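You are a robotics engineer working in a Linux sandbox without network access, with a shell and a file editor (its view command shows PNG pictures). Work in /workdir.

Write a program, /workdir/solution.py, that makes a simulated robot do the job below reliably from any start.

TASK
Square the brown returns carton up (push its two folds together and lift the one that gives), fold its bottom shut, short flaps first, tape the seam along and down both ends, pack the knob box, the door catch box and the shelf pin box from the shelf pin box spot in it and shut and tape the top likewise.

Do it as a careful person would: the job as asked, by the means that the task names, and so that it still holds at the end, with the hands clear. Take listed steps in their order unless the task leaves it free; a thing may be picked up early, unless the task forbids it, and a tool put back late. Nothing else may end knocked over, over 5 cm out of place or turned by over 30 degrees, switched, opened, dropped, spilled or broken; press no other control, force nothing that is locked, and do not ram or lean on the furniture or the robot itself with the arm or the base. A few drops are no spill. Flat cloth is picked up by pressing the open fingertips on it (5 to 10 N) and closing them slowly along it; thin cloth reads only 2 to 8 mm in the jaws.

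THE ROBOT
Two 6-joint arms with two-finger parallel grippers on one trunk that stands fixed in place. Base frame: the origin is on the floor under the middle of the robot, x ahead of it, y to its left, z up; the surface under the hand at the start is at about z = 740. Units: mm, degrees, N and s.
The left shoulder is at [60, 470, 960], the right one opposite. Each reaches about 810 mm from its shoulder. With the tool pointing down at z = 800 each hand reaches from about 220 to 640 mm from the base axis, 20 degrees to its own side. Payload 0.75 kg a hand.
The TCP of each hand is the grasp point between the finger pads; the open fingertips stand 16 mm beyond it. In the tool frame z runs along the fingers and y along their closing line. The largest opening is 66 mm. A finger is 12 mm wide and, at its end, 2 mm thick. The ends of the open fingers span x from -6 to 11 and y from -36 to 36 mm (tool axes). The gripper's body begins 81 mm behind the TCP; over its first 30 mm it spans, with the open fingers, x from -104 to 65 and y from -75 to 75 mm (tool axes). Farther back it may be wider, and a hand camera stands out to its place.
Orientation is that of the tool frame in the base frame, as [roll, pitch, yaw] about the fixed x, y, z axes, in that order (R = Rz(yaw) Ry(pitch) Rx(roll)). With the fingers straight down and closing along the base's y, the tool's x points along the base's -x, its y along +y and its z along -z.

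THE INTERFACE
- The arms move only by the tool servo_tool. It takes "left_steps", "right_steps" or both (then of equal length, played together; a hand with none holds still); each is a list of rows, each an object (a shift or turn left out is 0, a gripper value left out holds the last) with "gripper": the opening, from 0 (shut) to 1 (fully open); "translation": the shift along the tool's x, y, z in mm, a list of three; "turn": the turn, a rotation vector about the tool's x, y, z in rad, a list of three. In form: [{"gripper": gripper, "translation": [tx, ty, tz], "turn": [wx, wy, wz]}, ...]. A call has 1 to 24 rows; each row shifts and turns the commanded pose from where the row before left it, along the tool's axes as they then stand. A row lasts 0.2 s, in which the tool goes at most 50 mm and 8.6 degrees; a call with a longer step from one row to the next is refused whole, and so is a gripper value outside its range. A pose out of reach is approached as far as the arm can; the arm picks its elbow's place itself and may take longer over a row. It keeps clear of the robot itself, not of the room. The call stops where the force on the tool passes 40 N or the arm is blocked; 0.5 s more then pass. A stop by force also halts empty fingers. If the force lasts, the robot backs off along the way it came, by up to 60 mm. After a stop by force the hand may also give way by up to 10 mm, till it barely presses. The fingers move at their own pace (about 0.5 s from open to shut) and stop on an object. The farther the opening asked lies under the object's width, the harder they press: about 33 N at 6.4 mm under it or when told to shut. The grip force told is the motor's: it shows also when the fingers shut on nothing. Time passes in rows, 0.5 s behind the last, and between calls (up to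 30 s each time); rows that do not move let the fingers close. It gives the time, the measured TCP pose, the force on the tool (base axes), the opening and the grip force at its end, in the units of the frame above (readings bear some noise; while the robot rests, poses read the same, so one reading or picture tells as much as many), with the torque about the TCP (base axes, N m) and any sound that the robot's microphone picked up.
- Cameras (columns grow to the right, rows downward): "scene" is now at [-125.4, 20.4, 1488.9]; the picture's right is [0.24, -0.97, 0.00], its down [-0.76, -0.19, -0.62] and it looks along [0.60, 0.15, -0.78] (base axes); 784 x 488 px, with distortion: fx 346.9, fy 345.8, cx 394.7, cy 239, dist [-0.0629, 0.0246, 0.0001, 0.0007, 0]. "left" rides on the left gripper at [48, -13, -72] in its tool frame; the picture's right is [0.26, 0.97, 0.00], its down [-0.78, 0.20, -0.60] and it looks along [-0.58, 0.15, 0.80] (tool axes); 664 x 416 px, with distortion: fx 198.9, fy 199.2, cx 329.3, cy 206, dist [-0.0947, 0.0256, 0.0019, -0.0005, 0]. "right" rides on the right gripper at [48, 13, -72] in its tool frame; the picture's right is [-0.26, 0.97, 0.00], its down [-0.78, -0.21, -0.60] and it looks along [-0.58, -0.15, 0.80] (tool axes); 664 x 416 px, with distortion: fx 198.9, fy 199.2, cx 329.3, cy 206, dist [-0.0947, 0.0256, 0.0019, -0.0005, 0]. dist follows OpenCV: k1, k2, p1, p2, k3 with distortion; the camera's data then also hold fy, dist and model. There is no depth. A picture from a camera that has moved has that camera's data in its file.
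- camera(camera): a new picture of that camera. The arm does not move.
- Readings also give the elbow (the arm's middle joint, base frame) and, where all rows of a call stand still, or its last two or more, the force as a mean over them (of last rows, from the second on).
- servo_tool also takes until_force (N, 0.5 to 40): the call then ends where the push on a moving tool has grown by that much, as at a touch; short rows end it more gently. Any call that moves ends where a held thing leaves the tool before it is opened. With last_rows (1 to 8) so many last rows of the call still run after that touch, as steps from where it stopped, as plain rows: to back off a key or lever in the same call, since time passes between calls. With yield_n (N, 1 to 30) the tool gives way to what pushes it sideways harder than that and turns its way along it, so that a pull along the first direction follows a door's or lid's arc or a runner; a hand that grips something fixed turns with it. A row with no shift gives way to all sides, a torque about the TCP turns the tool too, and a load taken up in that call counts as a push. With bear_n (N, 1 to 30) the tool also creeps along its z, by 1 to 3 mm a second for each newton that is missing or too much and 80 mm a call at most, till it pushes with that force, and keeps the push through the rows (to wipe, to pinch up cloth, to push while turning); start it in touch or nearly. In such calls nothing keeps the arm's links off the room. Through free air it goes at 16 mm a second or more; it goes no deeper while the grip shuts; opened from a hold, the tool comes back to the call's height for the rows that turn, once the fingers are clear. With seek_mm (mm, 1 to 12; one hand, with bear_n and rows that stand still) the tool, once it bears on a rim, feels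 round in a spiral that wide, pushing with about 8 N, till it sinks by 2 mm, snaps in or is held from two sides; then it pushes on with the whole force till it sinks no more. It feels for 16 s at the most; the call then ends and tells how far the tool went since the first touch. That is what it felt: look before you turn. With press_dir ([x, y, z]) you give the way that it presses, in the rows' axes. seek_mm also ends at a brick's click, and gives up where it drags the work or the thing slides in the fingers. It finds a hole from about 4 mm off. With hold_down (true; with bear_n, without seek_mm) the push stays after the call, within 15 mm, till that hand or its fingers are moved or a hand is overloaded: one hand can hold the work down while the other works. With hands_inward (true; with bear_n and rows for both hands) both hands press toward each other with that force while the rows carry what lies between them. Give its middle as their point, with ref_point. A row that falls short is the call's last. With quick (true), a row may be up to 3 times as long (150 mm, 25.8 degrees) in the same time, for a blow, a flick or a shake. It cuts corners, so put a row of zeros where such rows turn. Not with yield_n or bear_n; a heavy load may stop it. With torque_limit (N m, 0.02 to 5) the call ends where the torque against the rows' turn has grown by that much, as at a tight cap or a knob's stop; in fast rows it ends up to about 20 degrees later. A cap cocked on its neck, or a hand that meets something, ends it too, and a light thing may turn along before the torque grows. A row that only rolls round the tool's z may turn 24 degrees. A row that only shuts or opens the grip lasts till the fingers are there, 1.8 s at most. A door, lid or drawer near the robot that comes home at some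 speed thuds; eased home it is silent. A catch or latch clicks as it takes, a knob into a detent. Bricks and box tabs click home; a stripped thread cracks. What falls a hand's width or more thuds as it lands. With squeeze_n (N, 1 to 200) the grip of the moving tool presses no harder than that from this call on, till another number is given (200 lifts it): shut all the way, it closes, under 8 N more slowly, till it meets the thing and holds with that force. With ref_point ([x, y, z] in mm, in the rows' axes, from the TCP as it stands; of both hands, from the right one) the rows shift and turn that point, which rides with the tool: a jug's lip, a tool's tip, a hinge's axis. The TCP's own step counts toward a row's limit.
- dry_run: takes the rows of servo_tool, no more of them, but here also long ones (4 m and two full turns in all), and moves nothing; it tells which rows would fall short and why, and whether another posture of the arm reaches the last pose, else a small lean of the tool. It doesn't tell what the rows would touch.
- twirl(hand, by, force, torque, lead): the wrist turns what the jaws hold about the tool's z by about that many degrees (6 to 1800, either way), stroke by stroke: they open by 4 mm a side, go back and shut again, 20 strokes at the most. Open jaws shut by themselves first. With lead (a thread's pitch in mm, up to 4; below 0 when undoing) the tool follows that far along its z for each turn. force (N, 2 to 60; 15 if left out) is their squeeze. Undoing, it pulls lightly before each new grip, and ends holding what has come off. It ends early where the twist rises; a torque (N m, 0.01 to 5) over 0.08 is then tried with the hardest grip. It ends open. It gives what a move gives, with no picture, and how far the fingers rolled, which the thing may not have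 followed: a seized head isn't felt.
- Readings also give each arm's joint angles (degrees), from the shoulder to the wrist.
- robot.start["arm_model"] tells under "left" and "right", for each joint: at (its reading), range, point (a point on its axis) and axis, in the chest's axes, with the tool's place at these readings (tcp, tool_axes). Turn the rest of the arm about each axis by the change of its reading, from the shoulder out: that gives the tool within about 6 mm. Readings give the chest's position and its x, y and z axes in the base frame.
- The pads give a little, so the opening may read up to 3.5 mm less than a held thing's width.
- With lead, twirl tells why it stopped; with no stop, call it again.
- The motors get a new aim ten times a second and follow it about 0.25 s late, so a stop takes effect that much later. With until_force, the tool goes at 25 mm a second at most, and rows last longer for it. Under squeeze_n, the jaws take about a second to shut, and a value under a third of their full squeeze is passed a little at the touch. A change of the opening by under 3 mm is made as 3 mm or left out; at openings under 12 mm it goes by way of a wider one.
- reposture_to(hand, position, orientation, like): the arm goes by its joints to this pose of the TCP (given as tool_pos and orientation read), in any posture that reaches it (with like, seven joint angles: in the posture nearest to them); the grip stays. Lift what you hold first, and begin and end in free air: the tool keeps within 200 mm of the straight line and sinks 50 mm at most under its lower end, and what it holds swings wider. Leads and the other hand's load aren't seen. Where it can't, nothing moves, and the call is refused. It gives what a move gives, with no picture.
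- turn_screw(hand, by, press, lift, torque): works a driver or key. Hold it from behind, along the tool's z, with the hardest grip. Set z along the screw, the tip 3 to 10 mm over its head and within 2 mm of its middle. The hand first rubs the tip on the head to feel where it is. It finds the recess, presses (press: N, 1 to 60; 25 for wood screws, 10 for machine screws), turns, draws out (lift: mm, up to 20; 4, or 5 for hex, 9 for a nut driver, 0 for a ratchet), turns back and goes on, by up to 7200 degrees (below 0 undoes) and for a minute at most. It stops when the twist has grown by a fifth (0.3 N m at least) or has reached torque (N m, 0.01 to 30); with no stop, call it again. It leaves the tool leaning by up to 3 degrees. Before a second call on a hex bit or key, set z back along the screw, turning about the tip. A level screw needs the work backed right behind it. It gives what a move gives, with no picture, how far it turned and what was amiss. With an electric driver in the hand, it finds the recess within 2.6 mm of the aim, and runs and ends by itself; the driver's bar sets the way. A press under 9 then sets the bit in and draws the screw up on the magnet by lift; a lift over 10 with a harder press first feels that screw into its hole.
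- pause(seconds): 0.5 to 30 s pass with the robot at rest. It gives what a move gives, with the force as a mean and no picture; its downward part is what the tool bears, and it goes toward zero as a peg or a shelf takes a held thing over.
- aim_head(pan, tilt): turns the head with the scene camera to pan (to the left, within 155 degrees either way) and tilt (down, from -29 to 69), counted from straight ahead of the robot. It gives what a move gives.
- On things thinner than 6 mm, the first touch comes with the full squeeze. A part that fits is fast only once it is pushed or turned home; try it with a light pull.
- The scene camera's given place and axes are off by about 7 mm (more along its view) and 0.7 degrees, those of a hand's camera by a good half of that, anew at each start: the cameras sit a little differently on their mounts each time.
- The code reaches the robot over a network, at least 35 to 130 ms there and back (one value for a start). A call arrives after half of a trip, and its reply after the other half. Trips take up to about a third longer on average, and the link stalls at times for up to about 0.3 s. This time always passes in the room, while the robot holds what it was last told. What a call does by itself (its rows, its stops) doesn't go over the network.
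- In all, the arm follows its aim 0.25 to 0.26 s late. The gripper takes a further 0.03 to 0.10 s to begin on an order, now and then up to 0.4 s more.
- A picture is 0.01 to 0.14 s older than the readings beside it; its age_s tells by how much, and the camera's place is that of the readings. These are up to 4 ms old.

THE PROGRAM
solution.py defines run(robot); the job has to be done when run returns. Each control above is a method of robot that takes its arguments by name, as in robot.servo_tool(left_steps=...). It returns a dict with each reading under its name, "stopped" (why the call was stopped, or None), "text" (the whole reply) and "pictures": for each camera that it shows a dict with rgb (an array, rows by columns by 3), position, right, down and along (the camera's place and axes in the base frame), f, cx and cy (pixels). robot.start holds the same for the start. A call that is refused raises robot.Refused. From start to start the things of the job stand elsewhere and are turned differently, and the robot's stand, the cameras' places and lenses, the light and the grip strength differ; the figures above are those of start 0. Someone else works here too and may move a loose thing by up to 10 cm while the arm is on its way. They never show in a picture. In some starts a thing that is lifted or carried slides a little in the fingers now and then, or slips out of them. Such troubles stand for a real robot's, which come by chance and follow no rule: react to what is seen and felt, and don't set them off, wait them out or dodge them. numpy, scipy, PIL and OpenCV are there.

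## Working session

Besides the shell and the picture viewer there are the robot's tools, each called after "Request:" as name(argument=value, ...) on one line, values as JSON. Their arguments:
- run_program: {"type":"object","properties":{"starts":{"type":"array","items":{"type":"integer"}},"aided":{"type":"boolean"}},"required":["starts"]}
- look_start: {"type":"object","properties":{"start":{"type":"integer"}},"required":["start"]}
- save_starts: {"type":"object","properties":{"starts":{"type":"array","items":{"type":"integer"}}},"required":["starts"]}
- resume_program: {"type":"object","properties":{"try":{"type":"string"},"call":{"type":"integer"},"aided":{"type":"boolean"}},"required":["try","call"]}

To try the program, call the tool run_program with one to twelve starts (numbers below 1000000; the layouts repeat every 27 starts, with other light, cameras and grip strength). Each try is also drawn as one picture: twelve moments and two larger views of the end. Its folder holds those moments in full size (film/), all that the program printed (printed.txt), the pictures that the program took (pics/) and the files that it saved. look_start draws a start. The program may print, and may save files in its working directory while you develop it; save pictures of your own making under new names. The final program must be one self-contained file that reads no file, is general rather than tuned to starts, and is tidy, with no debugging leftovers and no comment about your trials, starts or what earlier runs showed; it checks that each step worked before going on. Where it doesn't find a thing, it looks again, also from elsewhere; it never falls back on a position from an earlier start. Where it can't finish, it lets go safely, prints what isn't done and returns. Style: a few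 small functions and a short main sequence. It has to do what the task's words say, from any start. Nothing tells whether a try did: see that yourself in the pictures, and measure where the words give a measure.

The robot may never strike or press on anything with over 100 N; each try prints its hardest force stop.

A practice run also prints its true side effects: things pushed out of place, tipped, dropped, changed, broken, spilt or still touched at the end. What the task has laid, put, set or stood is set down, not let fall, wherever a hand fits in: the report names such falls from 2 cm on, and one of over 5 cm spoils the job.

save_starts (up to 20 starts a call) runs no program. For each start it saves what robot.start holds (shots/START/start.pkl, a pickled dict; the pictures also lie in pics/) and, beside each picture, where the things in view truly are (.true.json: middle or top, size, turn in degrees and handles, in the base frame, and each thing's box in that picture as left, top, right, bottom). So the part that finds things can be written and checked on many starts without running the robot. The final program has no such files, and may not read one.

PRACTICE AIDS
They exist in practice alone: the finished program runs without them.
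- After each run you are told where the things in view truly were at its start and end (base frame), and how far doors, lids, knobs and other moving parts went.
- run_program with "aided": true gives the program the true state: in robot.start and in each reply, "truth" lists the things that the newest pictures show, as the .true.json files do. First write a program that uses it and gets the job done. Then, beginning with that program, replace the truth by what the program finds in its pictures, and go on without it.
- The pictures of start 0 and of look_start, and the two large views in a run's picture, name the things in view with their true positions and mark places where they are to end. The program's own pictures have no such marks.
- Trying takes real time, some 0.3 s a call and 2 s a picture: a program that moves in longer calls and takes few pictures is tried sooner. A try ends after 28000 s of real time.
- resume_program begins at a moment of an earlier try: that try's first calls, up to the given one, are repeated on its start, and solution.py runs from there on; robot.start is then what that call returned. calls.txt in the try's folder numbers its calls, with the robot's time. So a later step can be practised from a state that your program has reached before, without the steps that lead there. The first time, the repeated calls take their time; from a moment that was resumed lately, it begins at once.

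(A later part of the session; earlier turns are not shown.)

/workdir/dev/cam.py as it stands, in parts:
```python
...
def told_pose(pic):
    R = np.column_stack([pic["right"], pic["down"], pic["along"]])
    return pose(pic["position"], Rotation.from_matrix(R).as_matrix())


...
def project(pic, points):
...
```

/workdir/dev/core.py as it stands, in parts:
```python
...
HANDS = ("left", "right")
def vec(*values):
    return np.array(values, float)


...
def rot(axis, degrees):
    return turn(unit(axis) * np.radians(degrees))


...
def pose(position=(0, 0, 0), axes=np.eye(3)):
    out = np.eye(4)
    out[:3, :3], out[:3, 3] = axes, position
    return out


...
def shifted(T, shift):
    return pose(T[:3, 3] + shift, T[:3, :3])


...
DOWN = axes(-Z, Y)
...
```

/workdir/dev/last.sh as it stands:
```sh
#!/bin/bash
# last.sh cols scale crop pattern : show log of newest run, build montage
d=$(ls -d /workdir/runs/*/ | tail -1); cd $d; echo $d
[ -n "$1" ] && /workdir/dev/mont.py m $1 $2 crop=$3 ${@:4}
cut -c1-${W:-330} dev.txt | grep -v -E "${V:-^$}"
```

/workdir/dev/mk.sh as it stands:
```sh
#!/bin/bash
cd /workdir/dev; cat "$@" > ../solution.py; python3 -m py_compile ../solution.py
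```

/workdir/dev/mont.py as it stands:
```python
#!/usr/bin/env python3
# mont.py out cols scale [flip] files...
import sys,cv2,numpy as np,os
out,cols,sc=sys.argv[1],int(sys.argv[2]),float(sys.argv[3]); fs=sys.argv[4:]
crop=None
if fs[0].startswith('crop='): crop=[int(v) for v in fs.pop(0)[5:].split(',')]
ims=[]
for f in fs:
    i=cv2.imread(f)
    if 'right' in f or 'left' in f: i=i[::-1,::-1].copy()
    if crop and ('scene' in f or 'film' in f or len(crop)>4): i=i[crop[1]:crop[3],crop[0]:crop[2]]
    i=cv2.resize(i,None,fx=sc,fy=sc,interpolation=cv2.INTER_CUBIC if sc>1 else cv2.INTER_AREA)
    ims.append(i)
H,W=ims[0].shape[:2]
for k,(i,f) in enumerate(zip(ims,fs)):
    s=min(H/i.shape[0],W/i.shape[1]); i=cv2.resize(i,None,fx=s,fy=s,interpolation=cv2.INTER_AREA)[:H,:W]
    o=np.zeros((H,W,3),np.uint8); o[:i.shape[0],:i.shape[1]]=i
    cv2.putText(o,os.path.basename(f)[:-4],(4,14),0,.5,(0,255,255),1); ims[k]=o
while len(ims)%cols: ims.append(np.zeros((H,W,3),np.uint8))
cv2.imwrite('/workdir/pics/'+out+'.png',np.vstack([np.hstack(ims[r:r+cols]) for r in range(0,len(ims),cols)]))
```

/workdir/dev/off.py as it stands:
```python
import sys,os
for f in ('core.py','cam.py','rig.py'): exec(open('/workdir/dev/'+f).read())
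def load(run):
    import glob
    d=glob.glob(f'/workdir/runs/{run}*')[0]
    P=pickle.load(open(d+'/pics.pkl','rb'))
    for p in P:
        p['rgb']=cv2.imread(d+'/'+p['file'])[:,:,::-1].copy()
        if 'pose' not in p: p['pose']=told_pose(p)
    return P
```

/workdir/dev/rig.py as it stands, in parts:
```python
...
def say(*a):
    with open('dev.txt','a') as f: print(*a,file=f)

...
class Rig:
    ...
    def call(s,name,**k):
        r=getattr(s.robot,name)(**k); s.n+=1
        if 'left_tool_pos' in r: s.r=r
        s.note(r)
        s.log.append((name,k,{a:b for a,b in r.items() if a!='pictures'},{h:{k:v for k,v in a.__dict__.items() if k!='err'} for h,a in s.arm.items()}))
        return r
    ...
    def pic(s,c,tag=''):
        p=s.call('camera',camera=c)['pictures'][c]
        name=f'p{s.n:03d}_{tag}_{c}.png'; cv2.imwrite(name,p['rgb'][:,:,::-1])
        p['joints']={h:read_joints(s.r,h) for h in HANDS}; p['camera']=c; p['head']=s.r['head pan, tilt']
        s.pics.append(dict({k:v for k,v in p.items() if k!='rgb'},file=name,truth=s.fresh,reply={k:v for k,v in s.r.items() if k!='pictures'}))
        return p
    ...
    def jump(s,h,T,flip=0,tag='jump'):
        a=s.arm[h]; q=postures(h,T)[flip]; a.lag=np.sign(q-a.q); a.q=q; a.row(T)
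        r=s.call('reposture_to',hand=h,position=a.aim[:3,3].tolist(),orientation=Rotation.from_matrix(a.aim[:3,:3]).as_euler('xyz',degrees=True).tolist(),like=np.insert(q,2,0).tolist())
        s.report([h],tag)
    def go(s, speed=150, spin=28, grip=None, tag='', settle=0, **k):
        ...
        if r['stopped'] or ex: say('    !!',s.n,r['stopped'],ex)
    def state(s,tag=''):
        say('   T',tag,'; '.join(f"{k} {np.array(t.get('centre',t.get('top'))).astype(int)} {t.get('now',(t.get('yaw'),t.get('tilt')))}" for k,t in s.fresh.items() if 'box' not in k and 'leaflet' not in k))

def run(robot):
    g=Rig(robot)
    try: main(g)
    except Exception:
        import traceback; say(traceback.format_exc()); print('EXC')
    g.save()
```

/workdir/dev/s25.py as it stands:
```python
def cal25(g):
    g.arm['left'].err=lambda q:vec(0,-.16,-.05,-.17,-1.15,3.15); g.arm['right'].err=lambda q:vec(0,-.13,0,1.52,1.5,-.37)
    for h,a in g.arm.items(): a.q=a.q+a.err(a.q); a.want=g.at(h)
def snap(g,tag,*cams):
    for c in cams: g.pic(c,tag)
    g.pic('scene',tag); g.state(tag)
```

View /workdir/pics/m.png

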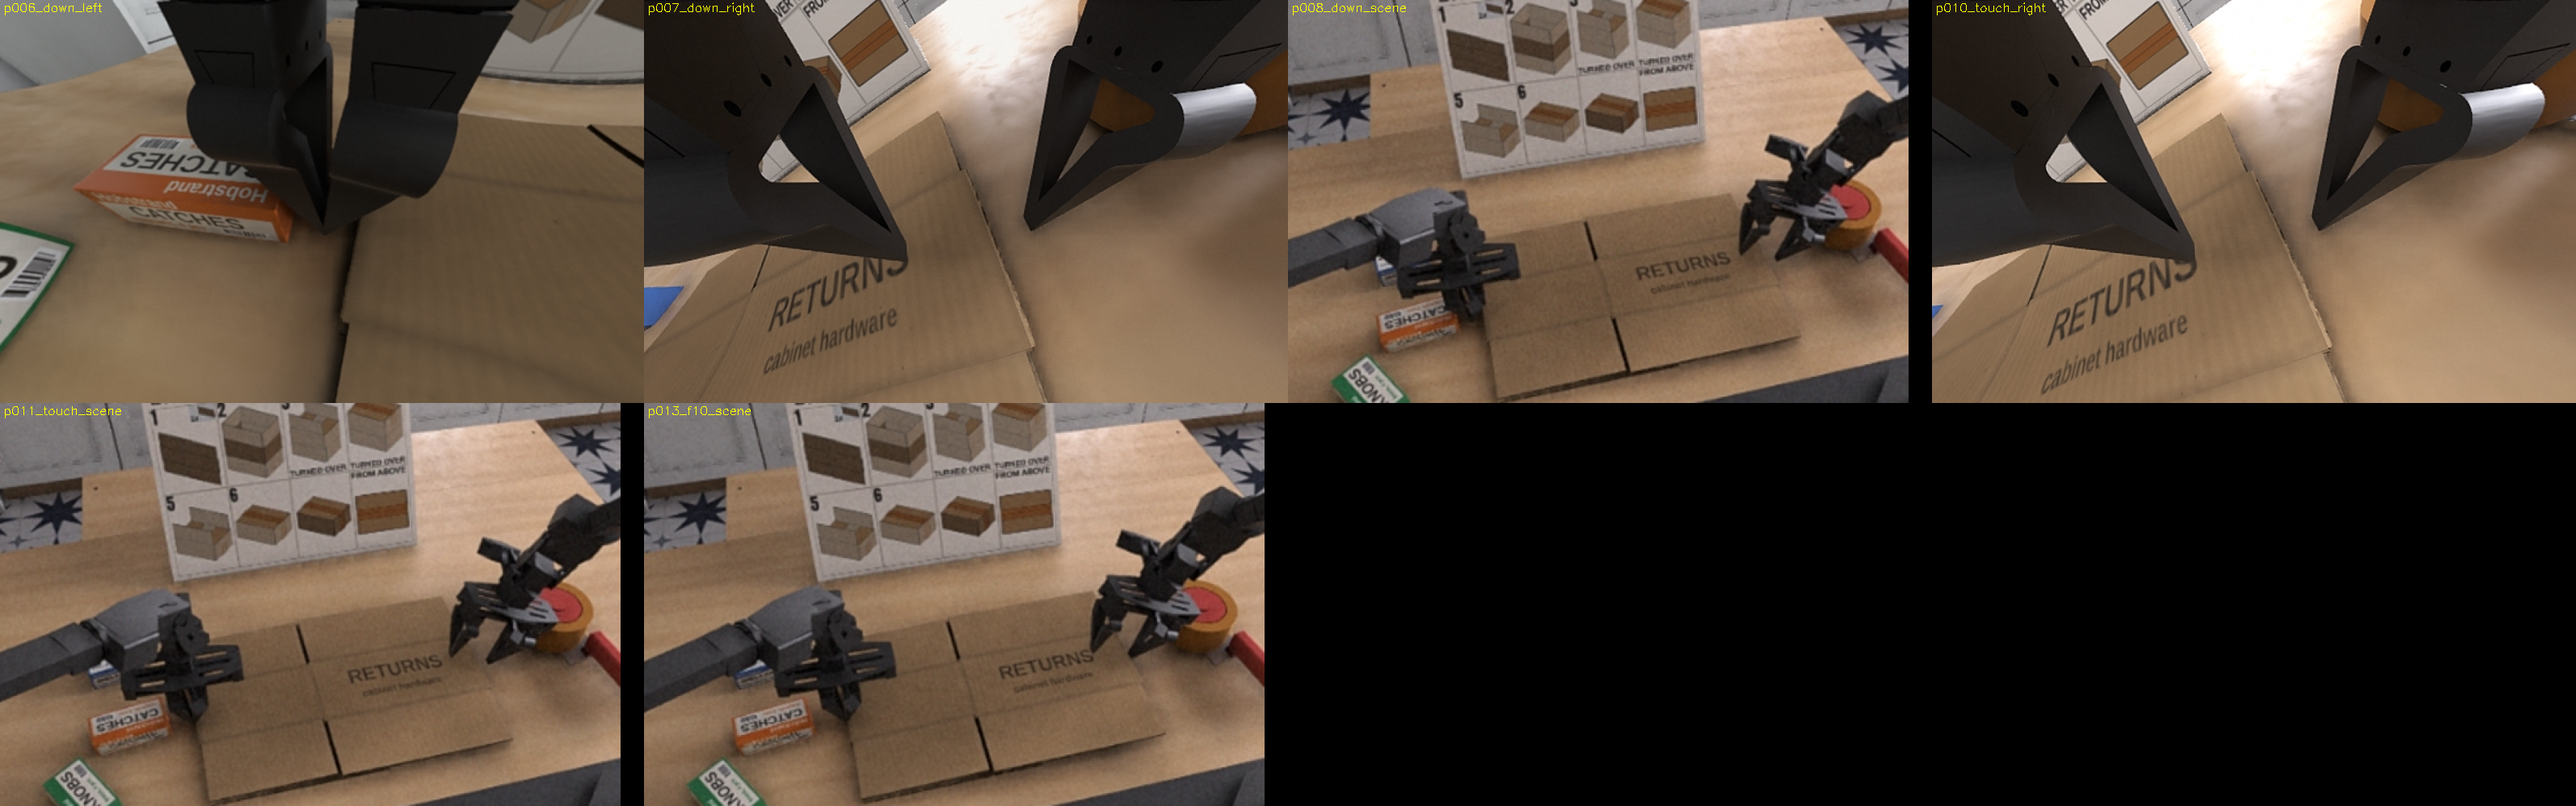

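```bash
cd /workdir/dev; cat >> off.py <<'EOF'
def shot(s):
    p=pickle.load(open(f'/workdir/shots/{s}/start.pkl','rb'))['pictures']['scene']; p['pose']=told_pose(p); return p
def topview(p,z=740,xr=(100,1000),yr=(-900,650),mm=3,grid=100):
    xs=np.arange(xr[1],xr[0],-mm); ys=np.arange(yr[1],yr[0],-mm)
    G=np.stack([*np.meshgrid(xs,ys,indexing='ij'),np.full((len(xs),len(ys)),z)],-1)
    uv=project(p,G).astype(np.float32); im=cv2.remap(p['rgb'],uv[...,0],uv[...,1],cv2.INTER_CUBIC)[:,:,::-1].copy()
    if grid:
      for x in range(-1000,1100,grid):
        for y in range(-1000,1000,grid):
            cv2.circle(im,(int(round((yr[1]-y)/mm)),int(round((xr[1]-x)/mm))),2 if (x,y)==(400,0) else 1,(255,0,0),-1)
    return im
def sheet(ims,cols,name='m'):
    ims=list(ims)
    while len(ims)%cols: ims.append(0*ims[0])
    cv2.imwrite(f'/workdir/pics/{name}.png',np.vstack([np.hstack(ims[r:r+cols]) for r in range(0,len(ims),cols)]))
EOF
python3 -c "
from off import *
sheet([topview(shot(s),mm=3.2) for s in (0,2,3,4,5,6,8,12,19,20,25,26)],4)
"
```

```text
(no output)
```

View /workdir/pics/m.png

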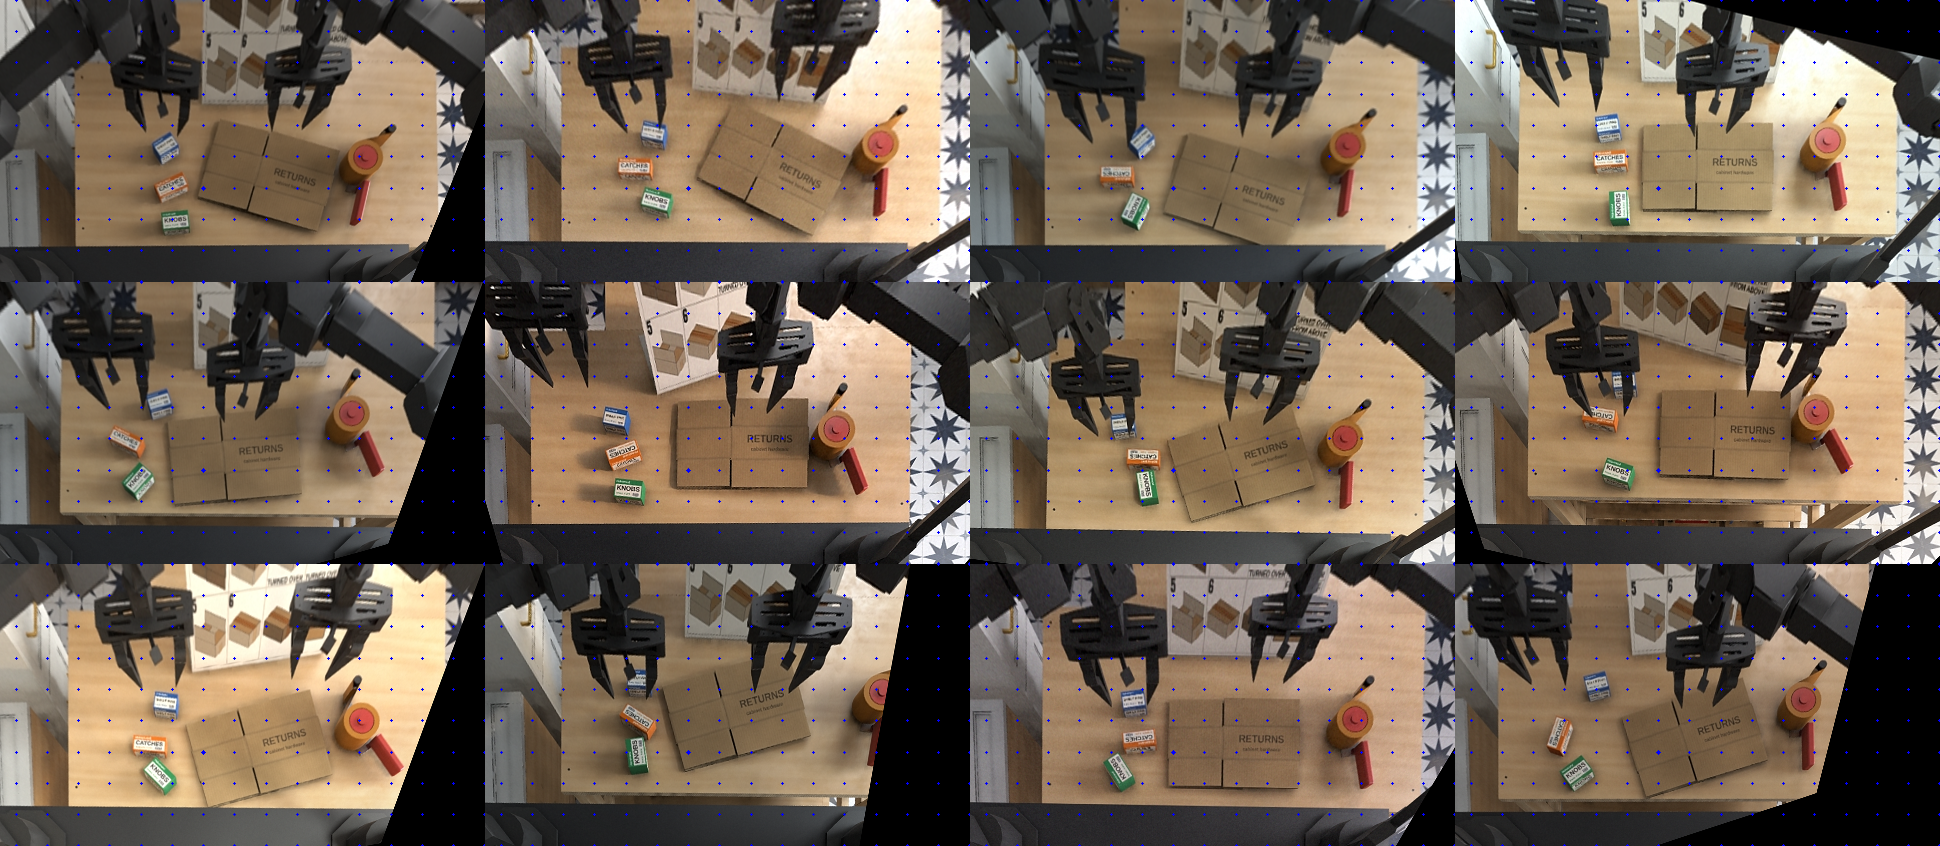

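```bash
cd /workdir/dev; python3 - <<'EOF'
s=open('rig.py').read()
s=s.replace('''    def state(s,tag=''):
        say('   T',tag,'; '.join(f"{k} {np.array(t.get('centre',t.get('top'))).astype(int)} {t.get('now',(t.get('yaw'),t.get('tilt')))}" for k,t in s.fresh.items() if 'box' not in k and 'leaflet' not in k))
''','''    def state(s,tag=''):
        f=s.fresh; out=[]
        for k in ('inside','left wall','right wall','back wall','red tape gun'):
            if k in f: t=f[k]; out.append(f"{k[:5]}{np.array(t.get('centre',t.get('top'))).astype(int).tolist()} {t.get('now',(t.get('yaw'),t.get('tilt')))} {t.get('handles','')}")
        out+=[''.join(w[0] for w in k.split()[:2])+f"={t['now']:.0f}" for k,t in sorted(f.items(),key=lambda a:a[0].split()[::-1]) if 'flap' in k]
        out+=[str(t) for k,t in f.items() if 'tape' in k and 'gun' not in k]
        say('   T',tag,' '.join(out))
    def resume(s,run,n):
        import glob
        L=pickle.load(open(glob.glob(f'/workdir/runs/{run}*')[0]+'/log.pkl','rb'))
        for h in HANDS: s.arm[h].__dict__.update(L[n-1][3][h])
        s.n=n; s.log=L[:n]
        if L[n-1][2]['stopped']: say('resumed at a stop')
''')
open('rig.py','w').write(s)
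s=open('mont.py').read()
s=s.replace("H,W=ims[0].shape[:2]","H,W=next((i for i,f in zip(ims,fs) if 'scene' in f),ims[0]).shape[:2]")
open('mont.py','w').write(s)
EOF
cat >> s25.py <<'EOF'
def tip(p,R,y=0): return pose(np.asarray(p,float)-R@vec(2,y,16),R)
def W(g,h,d=(0,0,0)): return shifted(g.arm[h].want,d)
EOF
cat > e5.py <<'EOF'
def main(g):
    cal25(g)
    g.call('aim_head',pan=-5,tilt=48)
    g.jump('left',pose((350,200,950),DOWN)); g.jump('right',pose((400,-330,950),DOWN))
    for n,x in (('knob box',290),('door catch box',385),('shelf pin box',480)):
        t=g.truth[n]; yaw=(t['yaw']+130)%180-130; R=rot(Z,yaw)@DOWN; c=vec(*t['centre'][:2],750)
        g.go(left=[tip(c+(0,0,80),R)],grip=1); g.go(left=tip(c,R),speed=80)
        g.go(left=W(g,'left'),grip=0,squeeze_n=14,settle=3)
        g.go(left=tip(c+(0,0,70),R),settle=3,tag=n)
        R=rot(Z,-90)@DOWN
        g.go(left=[tip((x,355,820),R),tip((x,355,751),R)]); g.go(left=W(g,'left'),grip=1); g.go(left=W(g,'left',(0,0,80)))
    A=lambda y,z: tip((410,y,z),rot(X,-25)@DOWN); B=lambda y,z: tip((410,y,z),rot(X,10)@DOWN)
    g.go(left=A(-30,800),right=B(-350,800),grip=0,squeeze_n=200)
    g.go(left=A(-30,744),right=B(-350,744),speed=50,settle=2); snap(g,'press')
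    g.go(left=shifted(A(170,744),(-30,0,0)),right=shifted(B(-150,744),(-30,0,0)),speed=80,settle=2); snap(g,'drag')
    g.go(left=W(g,'left',(0,0,60)),right=W(g,'right',(0,0,60))); snap(g,'up')
EOF
./mk.sh core.py rig.py s25.py e5.py
```

```text
(no output)
```

Request:
run_program(starts=[25], aided=true)

```text
start 25: the program ran to its end; ended at 56 s after 32 calls; force stops 0; side effects: none; picture: runs/008_start25/film.png
truly, at the start (base frame, mm): knob box middle [308.0, 162.0, 759.0], turned 34.0 degrees; brown returns carton inside top [365.0, -105.0, 828.0], turned -90.0 degrees; door catch box middle [406.0, 102.0, 755.0], turned 98.0 degrees; shelf pin box middle [520.0, 120.0, 757.0], turned -81.0 degrees; brown returns carton back wall middle [410.0, -275.0, 752.0], turned to 178.0 degrees (shut 90.0, open 0.0); brown returns carton back bottom flap middle [316.0, -275.0, 752.0], turned to 0.0 degrees (shut 90.0, open 0.0); brown returns carton back top flap middle [504.0, -275.0, 752.0], turned to 0.0 degrees (shut 90.0, open 0.0); brown returns carton left wall middle [410.0, -70.0, 749.0], turned to 2.0 degrees (shut 90.0, open 0.0); brown returns carton front bottom flap middle [316.0, -105.0, 742.0], turned to 0.0 degrees (shut 90.0, open 0.0); brown returns carton front top flap middle [504.0, -105.0, 742.0], turned to 0.0 degrees (shut 90.0, open 0.0); brown returns carton left bottom flap middle [320.0, -70.0, 749.0], turned to 0.0 degrees (shut 90.0, open 0.0); brown returns carton left top flap middle [500.0, -70.0, 749.0], turned to 0.0 degrees (shut 90.0, open 0.0); red tape gun middle [420.0, -550.0, 769.0], turned 10.0 degrees; carton leaflet middle [780.0, -190.0, 873.0], turned -90.0 degrees
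truly, at the end (base frame, mm): knob box middle [282.0, 351.0, 759.0], turned -91.0 degrees; brown returns carton inside top [342.0, 95.0, 828.0], turned -91.0 degrees; door catch box middle [379.0, 355.0, 755.0], turned 90.0 degrees; shelf pin box middle [474.0, 357.0, 757.0], turned -90.0 degrees; brown returns carton left wall middle [387.0, 130.0, 749.0], turned to 2.0 degrees (shut 90.0, open 0.0); brown returns carton back wall middle [385.0, -75.0, 752.0], turned to 178.0 degrees (shut 90.0, open 0.0); brown returns carton left bottom flap middle [297.0, 131.0, 749.0], turned to 0.0 degrees (shut 90.0, open 0.0); brown returns carton left top flap middle [477.0, 129.0, 749.0], turned to 0.0 degrees (shut 90.0, open 0.0); brown returns carton back top flap middle [479.0, -76.0, 752.0], turned to 0.0 degrees (shut 90.0, open 0.0); brown returns carton front bottom flap middle [293.0, 96.0, 742.0], turned to 0.0 degrees (shut 90.0, open 0.0); brown returns carton back bottom flap middle [291.0, -74.0, 752.0], turned to 0.0 degrees (shut 90.0, open 0.0); brown returns carton front top flap middle [481.0, 94.0, 742.0], turned to 0.0 degrees (shut 90.0, open 0.0); carton leaflet middle [780.0, -190.0, 873.0], turned -90.0 degrees; red tape gun middle [420.0, -550.0, 769.0], turned 10.0 degrees
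truly, parts that move: brown returns carton back wall turns from 90 (shut) to 0 (open) degrees: 178 at the start, 178 to 178 on the way, 178 at the end; brown returns carton back bottom flap turns from 90 (shut) to 0 (open) degrees: 0 at the start, 0 to 0 on the way, 0 at the end; brown returns carton back top flap turns from 90 (shut) to 0 (open) degrees: 0 at the start, 0 to 0 on the way, 0 at the end; brown returns carton left wall turns from 90 (shut) to 0 (open) degrees: 2 at the start, 2 to 2 on the way, 2 at the end; brown returns carton front bottom flap turns from 90 (shut) to 0 (open) degrees: 0 at the start, 0 to 0 on the way, 0 at the end; brown returns carton front top flap turns from 90 (shut) to 0 (open) degrees: 0 at the start, 0 to 0 on the way, 0 at the end; brown returns carton left bottom flap turns from 90 (shut) to 0 (open) degrees: 0 at the start, 0 to 0 on the way, 0 at the end; brown returns carton left top flap turns from 90 (shut) to 0 (open) degrees: 0 at the start, 0 to 0 on the way, 0 at the end
```

```bash
/workdir/dev/last.sh | grep -E "box|!!|T |Err|Unr|^#(2[6-9]|3)"
```

```text
#3 t3.6 jump r p[ 401 -329  949] e[ 0.5  0.8 -1.2] a[-0.3  0.1  0.3] F[9 4 0] g66.1 q[ 23   6 105  -2  68  23]
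#7 t10.6 knob box l p[308 162 833] e[-1.9 -0.8 -2.6] a[0.2 0.3 0. ] F[ 0  1 -8] g54.2 q[ 51  21 108   0  53  82]
#15 t27.5 door catch box l p[402 100 831] e[-4.1 -0.2 -4.6] a[ 0.5  0.7 -0.1] F[ 0  1 -6] g44.1 q[ 47  39  76   0  67 -38]
#22 t40.6 shelf pin box l p[518 117 829] e[-2.5 -0.7 -7.2] a[ 0.4  0.6 -0.1] F[-1  1 -7] g49.0 q[ 38  57  42   0  83 -47]
#26 t49.4  l p[412 -24 817] e[-0.4 -0.5  2.6] a[-0.3 -0.2 -0.3] F[-8 10  2] g0.0 q[49 48 65 22 50 34]
#26 t49.4  r p[ 410 -353  814] e[-1.6 -0.6 -1.7] a[-0.2  0.5  0. ] F[0 1 4] g0.0 q[ 13  19 117  13  42   3]
#27 t51.6  l p[412 -26 771] e[-0.3 -2.9 12.7] a[-0.7 -0.1  0.1] F[-11  16  15] g0.0 q[49 53 65 24 45 32]
#27 t51.6  r p[ 412 -355  764] e[-0.3 -1.9  4.7] a[ 0.1 -0.1  0.1] F[-5 -4 23] g0.0 q[ 13  26 118  16  33  -1]
   T press insid[365, -108, 833] (-90.0, None)  left [410, -70, 754] 2.0  back [410, -275, 750] 178.0  red t[420, -550, 769] (10.0, 0) [[331.0, -583.0, 769.0]] bb=0 fb=0 lb=0 bt=0 ft=0 lt=0
#29 t55.2  l p[387 172 767] e[ 4.6 -4.6  8.8] a[-0.9 -1.   0.3] F[ 7 -5  4] g0.0 q[ 33  31 112  47  30 -10]
#29 t55.2  r p[ 390 -156  768] e[ 8.5 -2.9  7.9] a[ 0.1 -0.9 -0.5] F[ -4 -12  14] g0.0 q[ 40  34 101  10  37  33]
   T drag insid[343, 90, 830] (-89.0, None)  left [387, 127, 751] 2.0  back [391, -78, 751] 178.0  red t[420, -550, 769] (10.0, 0) [[331.0, -583.0, 769.0]] bb=0 fb=0 lb=0 bt=0 ft=0 lt=0
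#31 t56.2  l p[383 176 817] e[ 0.6 -1.1 -1.2] a[0.1 0.4 0.1] F[-2  1 -5] g0.0 q[ 33  24 112  37  38   2]
#31 t56.2  r p[ 381 -151  818] e[-0.5  1.4 -2.2] a[-0.3  0.1  0.2] F[ 0 -1 -5] g0.0 q[ 42  28 100   9  45  35]
   T up insid[342, 95, 828] (-91.0, None)  left [387, 130, 749] 2.0  back [385, -75, 752] 178.0  red t[420, -550, 769] (10.0, 0) [[331.0, -583.0, 769.0]] bb=0 fb=0 lb=0 bt=0 ft=0 lt=0
```

```bash
cd /workdir/dev; cat > e6.py <<'EOF'
def main(g):
    cal25(g); g.resume('008',32)
    def L(y,tilt,z=744):   # closed tip at y
        return tip((387,y,z),rot(X,-tilt)@DOWN)
    def Rr(y,z,tilt):
        return tip((384,y,z),rot(X,tilt)@DOWN,-33)
    g.go(left=L(235,0,800),right=Rr(-210,800,25),grip={'right':1})
    g.go(left=L(233,0),right=Rr(-210,745,25),speed=50)
    g.go(left=L(219,0),right=Rr(-192,745,25),speed=30); snap(g,'touch')
    def at(f):
        sh=-min(f,70)/70*95; c,s=np.cos(np.radians(f)),np.sin(np.radians(f))
        return L(217+sh,np.clip(f-40,0,35)),Rr(-25+sh-170*c+np.interp(f,[0,20,90],[4,8,-1]),743+170*s-np.interp(f,[0,30,90],[4,14,18]),np.interp(f,[0,50,90],[25,25,16]))
    prev=2
    for f in (10,25,45,70,85):
        P=[at(a) for a in np.linspace(prev,f,5)[1:]]; prev=f
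        g.go(left=[p[0] for p in P],right=[p[1] for p in P],speed=60); snap(g,f'f{f}')
    g.go(left=[W(g,'left',(0,40,60)),pose((350,250,950),DOWN)]); snap(g,'loff')
    for f in (100,115):
        P=[at(a) for a in np.linspace(prev,f,5)[1:]]; prev=f
        g.go(right=[p[1] for p in P],speed=60); snap(g,f'f{f}')
    g.go(right=[shifted(at(a)[1],(0,0,6)) for a in np.linspace(115,60,8)],speed=60); snap(g,'back','left')
    g.call('pause',seconds=10); snap(g,'wait')
EOF
./mk.sh core.py rig.py s25.py e6.py
```

```text
(no output)
```

Request:
resume_program(try="008_start25", call=32, aided=true)

```text
start 25: the program ran to its end; ended at 89 s after 25 calls; force stops 0; side effects: returns right is still touched; picture: runs/009_start25/film.png
truly, at the start (base frame, mm): knob box middle [308.0, 162.0, 759.0], turned 34.0 degrees; brown returns carton inside top [365.0, -105.0, 828.0], turned -90.0 degrees; door catch box middle [406.0, 102.0, 755.0], turned 98.0 degrees; shelf pin box middle [520.0, 120.0, 757.0], turned -81.0 degrees; brown returns carton back wall middle [410.0, -275.0, 752.0], turned to 178.0 degrees (shut 90.0, open 0.0); brown returns carton back bottom flap middle [316.0, -275.0, 752.0], turned to 0.0 degrees (shut 90.0, open 0.0); brown returns carton back top flap middle [504.0, -275.0, 752.0], turned to 0.0 degrees (shut 90.0, open 0.0); brown returns carton left wall middle [410.0, -70.0, 749.0], turned to 2.0 degrees (shut 90.0, open 0.0); brown returns carton front bottom flap middle [316.0, -105.0, 742.0], turned to 0.0 degrees (shut 90.0, open 0.0); brown returns carton front top flap middle [504.0, -105.0, 742.0], turned to 0.0 degrees (shut 90.0, open 0.0); brown returns carton left bottom flap middle [320.0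, -70.0, 749.0], turned to 0.0 degrees (shut 90.0, open 0.0); brown returns carton left top flap middle [500.0, -70.0, 749.0], turned to 0.0 degrees (shut 90.0, open 0.0); red tape gun middle [420.0, -550.0, 769.0], turned 10.0 degrees; carton leaflet middle [780.0, -190.0, 873.0], turned -90.0 degrees
truly, at the end (base frame, mm): knob box middle [282.0, 351.0, 759.0], turned -91.0 degrees; brown returns carton inside top [321.0, 61.0, 876.0], turned -86.0 degrees; door catch box middle [379.0, 355.0, 755.0], turned 90.0 degrees; shelf pin box middle [474.0, 357.0, 757.0], turned -90.0 degrees; brown returns carton back wall middle [380.0, -120.0, 892.0], turned to 178.0 degrees (shut 90.0, open 0.0); brown returns carton back top flap middle [474.0, -113.0, 892.0], turned to 0.0 degrees (shut 90.0, open 0.0); brown returns carton right bottom flap middle [293.0, -161.0, 903.0], turned to 0.0 degrees (shut 90.0, open 0.0); brown returns carton back bottom flap middle [286.0, -128.0, 892.0], turned to 0.0 degrees (shut 90.0, open 0.0); brown returns carton front top flap middle [462.0, 30.0, 801.0], turned to 1.2 degrees (shut 90.0, open 0.0); brown returns carton front bottom flap middle [275.0, 15.0, 800.0], turned to -0.0 degrees (shut 90.0, open 0.0); brown returns carton left wall middle [366.0, 56.0, 789.0], turned to 2.0 degrees (shut 90.0, open 0.0); brown returns carton left top flap middle [456.0, 64.0, 790.0], turned to -0.9 degrees (shut 90.0, open 0.0); brown returns carton left bottom flap middle [276.0, 49.0, 789.0], turned to 0.0 degrees (shut 90.0, open 0.0); carton leaflet middle [780.0, -190.0, 873.0], turned -90.0 degrees; red tape gun middle [420.0, -550.0, 769.0], turned 10.0 degrees
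truly, parts that move: brown returns carton back wall turns from 90 (shut) to 0 (open) degrees: 178 at the start, 178 to 178 on the way, 178 at the end; brown returns carton back bottom flap turns from 90 (shut) to 0 (open) degrees: 0 at the start, 0 to 0 on the way, 0 at the end; brown returns carton back top flap turns from 90 (shut) to 0 (open) degrees: 0 at the start, 0 to 0 on the way, 0 at the end; brown returns carton left wall turns from 90 (shut) to 0 (open) degrees: 2 at the start, 2 to 2 on the way, 2 at the end; brown returns carton front bottom flap turns from 90 (shut) to 0 (open) degrees: 0 at the start, 0 to 0 on the way, -0 at the end; brown returns carton front top flap turns from 90 (shut) to 0 (open) degrees: 0 at the start, 0 to 1.3 on the way, 1.2 at the end; brown returns carton left bottom flap turns from 90 (shut) to 0 (open) degrees: 0 at the start, 0 to 0 on the way, 0 at the end; brown returns carton left top flap turns from 90 (shut) to 0 (open) degrees: 0 at the start, -0.9 to 0 on the way, -0.9 at the end
```

```bash
/workdir/dev/last.sh 4 1.2 190,110,590,370 'p*.png'
```

```text
/workdir/runs/009_start25/
#33 t57.9  l p[390 233 816] e[ 0.5 -2.2  0.1] a[-0.1  0.1  0.2] F[-7  6  2] g0.0 q[ 36  24 106   0  51  33]
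#33 t57.9  r p[ 385 -187  826] e[-0.6  0.2 -2.2] a[-0.5  0.1  0.4] F[ 8  6 -4] g65.5 q[ 32  22 112  34  37   5]
#34 t59.6  l p[389 233 761] e[-0.2  0.3  0.6] a[ 0.1 -0.  -0.1] F[2 0 4] g0.0 q[ 36  32 107   0  43  33]
#34 t59.6  r p[ 384 -189  771] e[-1.9 -1.8 -2.5] a[-0.3  0.5 -0.1] F[-2  0  4] g65.5 q[ 31  30 113  42  30  -5]
#35 t60.8  l p[390 219 761] e[1.1 0.3 0.8] a[ 0.1  0.1 -0.1] F[-7  6  2] g0.0 q[ 37  33 105   0  44  34]
#35 t60.8  r p[ 388 -168  773] e[ 1.6  1.2 -0.3] a[ 0.1 -0.3 -0.2] F[-5 -4  3] g65.8 q[ 34  31 110  41  30  -1]
   T touch insid[342, 95, 828] (-91.0, None)  left [387, 130, 749] 2.0  back [385, -75, 752] 178.0  red t[420, -550, 769] (10.0, 0) [[331.0, -583.0, 769.0]] bb=0 fb=0 lb=0 bt=0 ft=0 lt=0
#37 t62.2  l p[391 205 761] e[1.6 1.6 1.3] a[ 0.1  0.1 -0. ] F[-7  8  5] g0.0 q[ 39  34 102   0  45  36]
#37 t62.2  r p[ 386 -178  790] e[ 0.2 -1.6 -3.7] a[-0.4  0.3 -0.1] F[ 6  4 -7] g65.8 q[ 32  28 112  38  32   1]
   T f10 insid[343, 87, 833] (-91.0, None)  left [388, 119, 752] 2.0  back [386, -86, 762] 178.0  red t[420, -550, 769] (10.0, 0) [[331.0, -583.0, 769.0]] bb=0 fb=0 lb=0 bt=0 ft=0 lt=0
#39 t63.7  l p[393 192 761] e[4.1 9.  1.1] a[0.7 0.3 0. ] F[-7 16  9] g0.0 q[40 35 99  0 47 37]
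#39 t63.7  r p[ 386 -188  827] e[ 0.4 -5.5 -3.6] a[-0.7  0.3 -0. ] F[ 4 -2 -6] g66.1 q[ 31  22 112  33  37   6]
   T f25 insid[345, 83, 843] (-91.0, None)  left [390, 107, 759] 2.0  back [387, -96, 789] 178.0  red t[420, -550, 769] (10.0, 0) [[331.0, -583.0, 769.0]] bb=0 fb=0 lb=0 bt=0 ft=0 lt=0
#41 t65.3  l p[398 175 761] e[ 9.4 17.5  1. ] a[1.9 0.1 0.1] F[8 5 3] g0.0 q[40 36 98  4 46 34]
#41 t65.3  r p[ 393 -192  873] e[  6.7 -13.7  -3.8] a[-1.4 -0.4 -0.3] F[  0 -10  -5] g66.1 q[ 31  17 109  27  44  13]
   T f45 insid[350, 78, 858] (-90.0, None)  left [395, 89, 771] 2.0  back [393, -107, 830] 178.0  red t[420, -550, 769] (10.0, 0) [[331.0, -583.0, 769.0]] bb=0 fb=0 lb=0 bt=0 ft=0 lt=0
#43 t67.7  l p[391 134 758] e[ 1.8  3.8 -0. ] a[ 0.4 -0.1 -0. ] F[0 4 6] g0.0 q[ 36  36 107  53  31 -12]
#43 t67.7  r p[ 388 -154  916] e[ 2.  -2.4  3. ] a[ 0.  -0.4  0.2] F[ -7 -10   2] g66.1 q[ 37  16 100  19  52  26]
   T f70 insid[345, 68, 879] (-89.0, None)  left [390, 55, 793] 2.0  back [391, -116, 905] 178.0  red t[420, -550, 769] (10.0, 0) [[331.0, -583.0, 769.0]] bb=0 fb=0 lb=0 rb=0 bt=0 ft=0 lt=0
#45 t69.1  l p[394 142 756] e[ 5.  10.8 -1.1] a[0.5 0.2 0.6] F[-2 14 10] g0.0 q[ 33  36 109  66  33 -26]
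#45 t69.1  r p[ 408 -130  940] e[ 21.8 -22.   19.9] a[ 0.1 -2.8 -0.6] F[ -7 -32  18] g66.1 q[40 19 89 12 58 35]
   T f85 insid[349, 85, 883] (-87.0, None)  left [395, 67, 798] 2.0  back [403, -95, 925] 178.0  red t[420, -550, 769] (10.0, 0) [[331.0, -583.0, 769.0]] bb=0 fb=0 lb=0 rb=0 bt=0 ft=0 lt=0
#47 t71.8  l p[352 249 951] e[ 2.  -1.   1.1] a[-0.4 -0.2  0.2] F[ 0  1 -5] g0.0 q[ 37   5 106   0  70  34]
   T loff insid[333, 114, 884] (-86.0, None)  left [375, 99, 797] 2.0  back [386, -68, 916] 178.0  bb=0 fb=-0 lb=0 rb=0 bt=0 ft=1 lt=-1
#49 t73.2  r p[389 -61 928] e[ 3.   3.1 11.4] a[ 1.9 -0.9 -0.5] F[ -6 -10   4] g66.1 q[47 27 79 12 59 43]
   T f100 insid[333, 159, 885] (-86.0, None)  left [375, 144, 797] 2.0  back [386, -22, 916] 178.0  bb=0 fb=-0 lb=0 rb=0 bt=0 ft=1 lt=-1
#51 t74.6  r p[390 -17 923] e[ 3.8  4.6 19.7] a[ 2.7 -1.3 -0.6] F[ -6 -10   7] g66.1 q[50 33 70 11 61 47]
   T f115 insid[335, 204, 884] (-87.0, None)  left [377, 191, 796] 2.0  back [387, 22, 912] 178.0  bb=0 fb=-0 lb=0 rb=0 bt=0 ft=1 lt=-1
#53 t78.3  r p[ 386 -164  905] e[-0.1  0.2 -2.5] a[-0.3 -0.  -0.2] F[ 9  7 -1] g65.8 q[ 35  15 104  22  49  22]
   T back insid[321, 61, 876] (-85.0, None)  left [366, 56, 789] 2.0  back [380, -121, 892] 178.0  red t[420, -550, 769] (10.0, 0) [[331.0, -583.0, 769.0]] bb=0 fb=-0 lb=0 rb=0 bt=0 ft=1 lt=-1
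   T wait insid[321, 61, 876] (-86.0, None)  left [366, 56, 789] 2.0  back [380, -120, 892] 178.0  red t[420, -550, 769] (10.0, 0) [[331.0, -583.0, 769.0]] bb=0 fb=-0 lb=0 rb=0 bt=0 ft=1 lt=-1
```

View /workdir/pics/m.png

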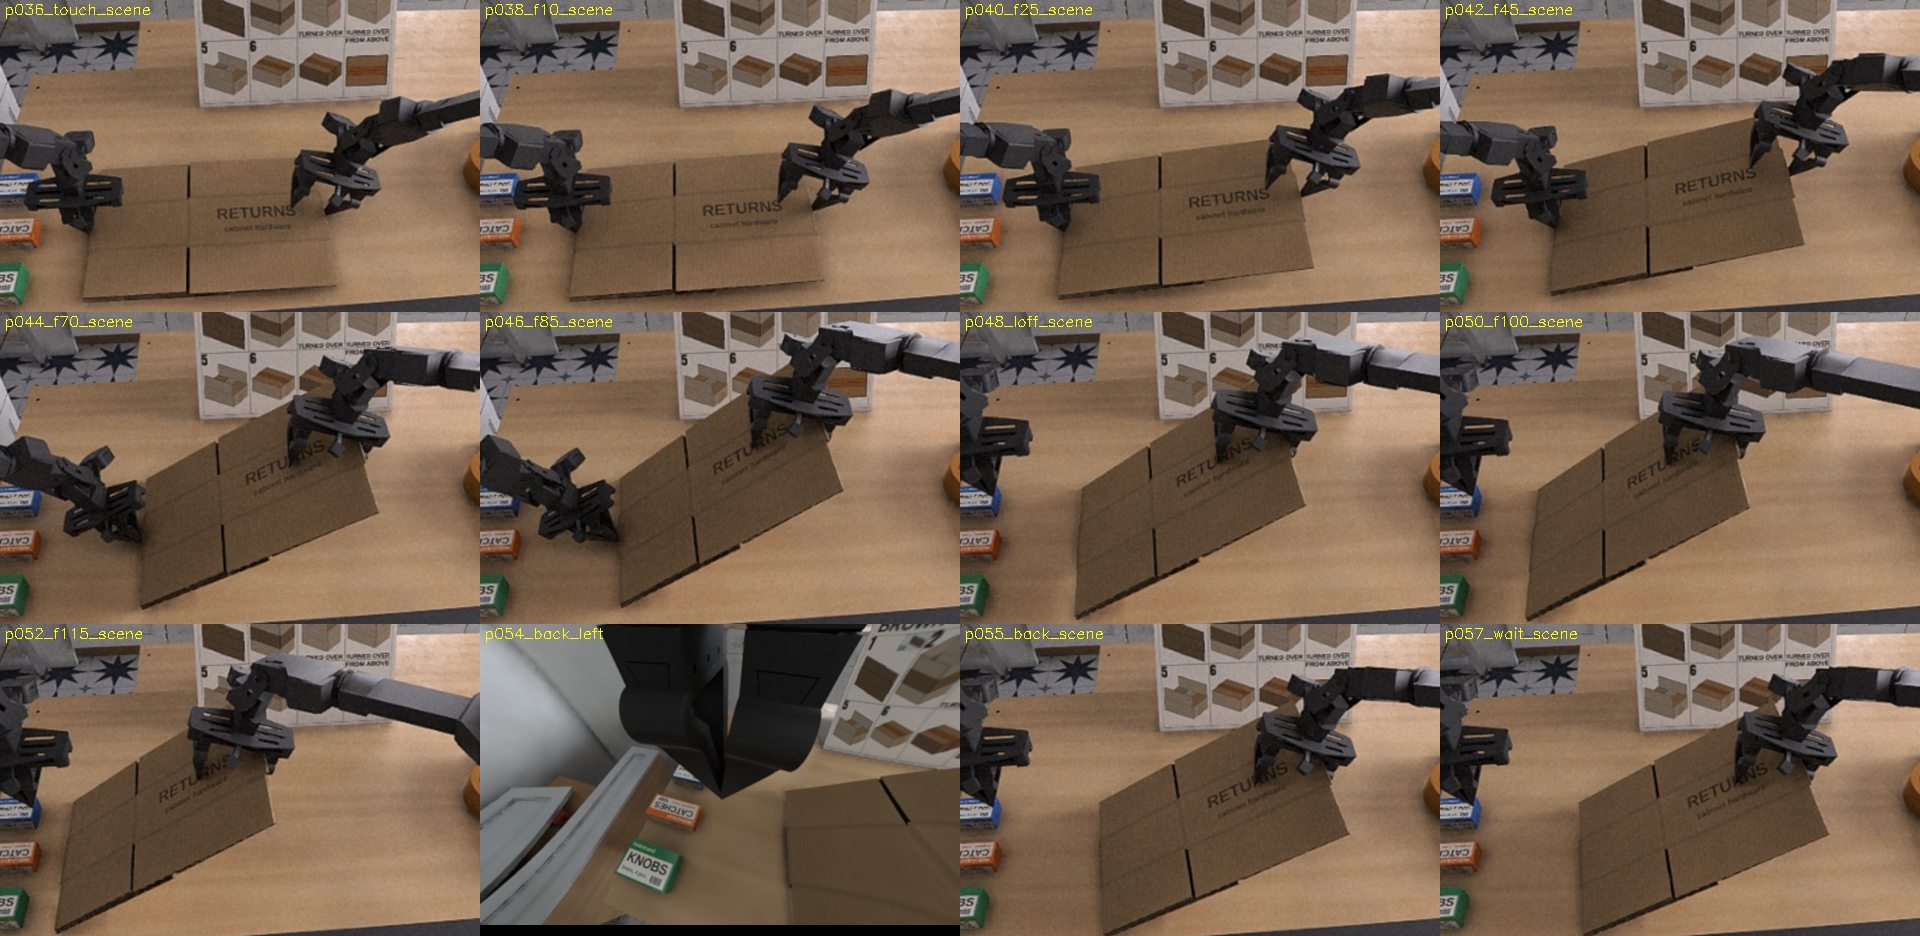

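```bash
cd /workdir/dev; cat > e6.py <<'EOF'
def folds(g):
    b,l=g.truth['back wall'],g.truth['left wall']
    return 2*np.array(l['centre'])-l['pivot'],np.array(b['pivot'])
def main(g):
    cal25(g); g.resume('008',32); snap(g,'s')
    for name,lt,ly,rt,ry,lift in (('A',12,33,8,2,0),('B',12,33,8,2,20),('C',12,33,25,-33,0)):
        a,b=folds(g)
        L=lambda y,z=742.5: tip((a[0],a[1]+y,z),rot(X,-lt)@DOWN,ly)
        Rr=lambda y,z=745: tip((b[0],b[1]-y,z),rot(X,rt)@DOWN,ry)
        g.go(left=L(12,800),right=Rr(14,800),grip={'left':int(abs(ly)>9),'right':int(abs(ry)>9)})
        g.go(left=L(8),right=Rr(12),speed=50)
        g.go(right=Rr(-10),speed=30)
        for d in (12,24,36,48,58):
            r=g.go(left=L(8-d*.4,743.5),right=Rr(-10-d*.6,745+lift*min(d,36)/36),speed=30,tag=f'{name}{d}'); snap(g,f'{name}{d}')
            if r['stopped']: break
        g.pic('left',name); g.pic('right',name)
        if g.truth['left wall']['now']>10: break
        g.go(left=L(12,745),right=Rr(12,748),speed=60)
        g.go(left=L(12,800),right=Rr(14,800)); snap(g,'rel')
EOF
./mk.sh core.py rig.py s25.py e6.py
```

```text
(no output)
```

Request:
resume_program(try="008_start25", call=32, aided=true)

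```text
start 25: the program ran to its end; ended at 92 s after 55 calls; force stops 1, the hardest at 40 N; side effects: none; picture: runs/010_start25/film.png
truly, at the start (base frame, mm): knob box middle [308.0, 162.0, 759.0], turned 34.0 degrees; brown returns carton inside top [365.0, -105.0, 828.0], turned -90.0 degrees; door catch box middle [406.0, 102.0, 755.0], turned 98.0 degrees; shelf pin box middle [520.0, 120.0, 757.0], turned -81.0 degrees; brown returns carton back wall middle [410.0, -275.0, 752.0], turned to 178.0 degrees (shut 90.0, open 0.0); brown returns carton back bottom flap middle [316.0, -275.0, 752.0], turned to 0.0 degrees (shut 90.0, open 0.0); brown returns carton back top flap middle [504.0, -275.0, 752.0], turned to 0.0 degrees (shut 90.0, open 0.0); brown returns carton left wall middle [410.0, -70.0, 749.0], turned to 2.0 degrees (shut 90.0, open 0.0); brown returns carton front bottom flap middle [316.0, -105.0, 742.0], turned to 0.0 degrees (shut 90.0, open 0.0); brown returns carton front top flap middle [504.0, -105.0, 742.0], turned to 0.0 degrees (shut 90.0, open 0.0); brown returns carton left bottom flap middle [320.0, -70.0, 749.0], turned to 0.0 degrees (shut 90.0, open 0.0); brown returns carton left top flap middle [500.0, -70.0, 749.0], turned to 0.0 degrees (shut 90.0, open 0.0); red tape gun middle [420.0, -550.0, 769.0], turned 10.0 degrees; carton leaflet middle [780.0, -190.0, 873.0], turned -90.0 degrees
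truly, at the end (base frame, mm): brown returns carton middle [395.0, 93.0, 742.0], turned -90.0 degrees; knob box middle [282.0, 351.0, 759.0], turned -91.0 degrees; brown returns carton inside top [351.0, 94.0, 828.0], turned -90.0 degrees; door catch box middle [379.0, 355.0, 755.0], turned 90.0 degrees; shelf pin box middle [474.0, 357.0, 757.0], turned -90.0 degrees; brown returns carton left wall middle [395.0, 129.0, 749.0], turned to 2.0 degrees (shut 90.0, open 0.0); brown returns carton back wall middle [395.0, -76.0, 752.0], turned to 178.0 degrees (shut 90.0, open 0.0); brown returns carton back top flap middle [488.0, -77.0, 752.0], turned to 0.0 degrees (shut 90.0, open 0.0); brown returns carton left bottom flap middle [305.0, 129.0, 749.0], turned to 0.0 degrees (shut 90.0, open 0.0); brown returns carton left top flap middle [485.0, 128.0, 749.0], turned to 0.0 degrees (shut 90.0, open 0.0); brown returns carton back bottom flap middle [301.0, -76.0, 752.0], turned to 0.0 degrees (shut 90.0, open 0.0); brown returns carton front bottom flap middle [301.0, 94.0, 742.0], turned to 0.0 degrees (shut 90.0, open 0.0); brown returns carton front top flap middle [489.0, 93.0, 742.0], turned to 0.0 degrees (shut 90.0, open 0.0); carton leaflet middle [780.0, -190.0, 873.0], turned -90.0 degrees; red tape gun middle [420.0, -550.0, 769.0], turned 10.0 degrees
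truly, parts that move: brown returns carton back wall turns from 90 (shut) to 0 (open) degrees: 178 at the start, 178 to 178 on the way, 178 at the end; brown returns carton back bottom flap turns from 90 (shut) to 0 (open) degrees: 0 at the start, 0 to 0 on the way, 0 at the end; brown returns carton back top flap turns from 90 (shut) to 0 (open) degrees: 0 at the start, 0 to 0 on the way, 0 at the end; brown returns carton left wall turns from 90 (shut) to 0 (open) degrees: 2 at the start, 2 to 2 on the way, 2 at the end; brown returns carton front bottom flap turns from 90 (shut) to 0 (open) degrees: 0 at the start, 0 to 0 on the way, 0 at the end; brown returns carton front top flap turns from 90 (shut) to 0 (open) degrees: 0 at the start, 0 to 0 on the way, 0 at the end; brown returns carton left bottom flap turns from 90 (shut) to 0 (open) degrees: 0 at the start, 0 to 0 on the way, 0 at the end; brown returns carton left top flap turns from 90 (shut) to 0 (open) degrees: 0 at the start, 0 to 0 on the way, 0 at the end
```

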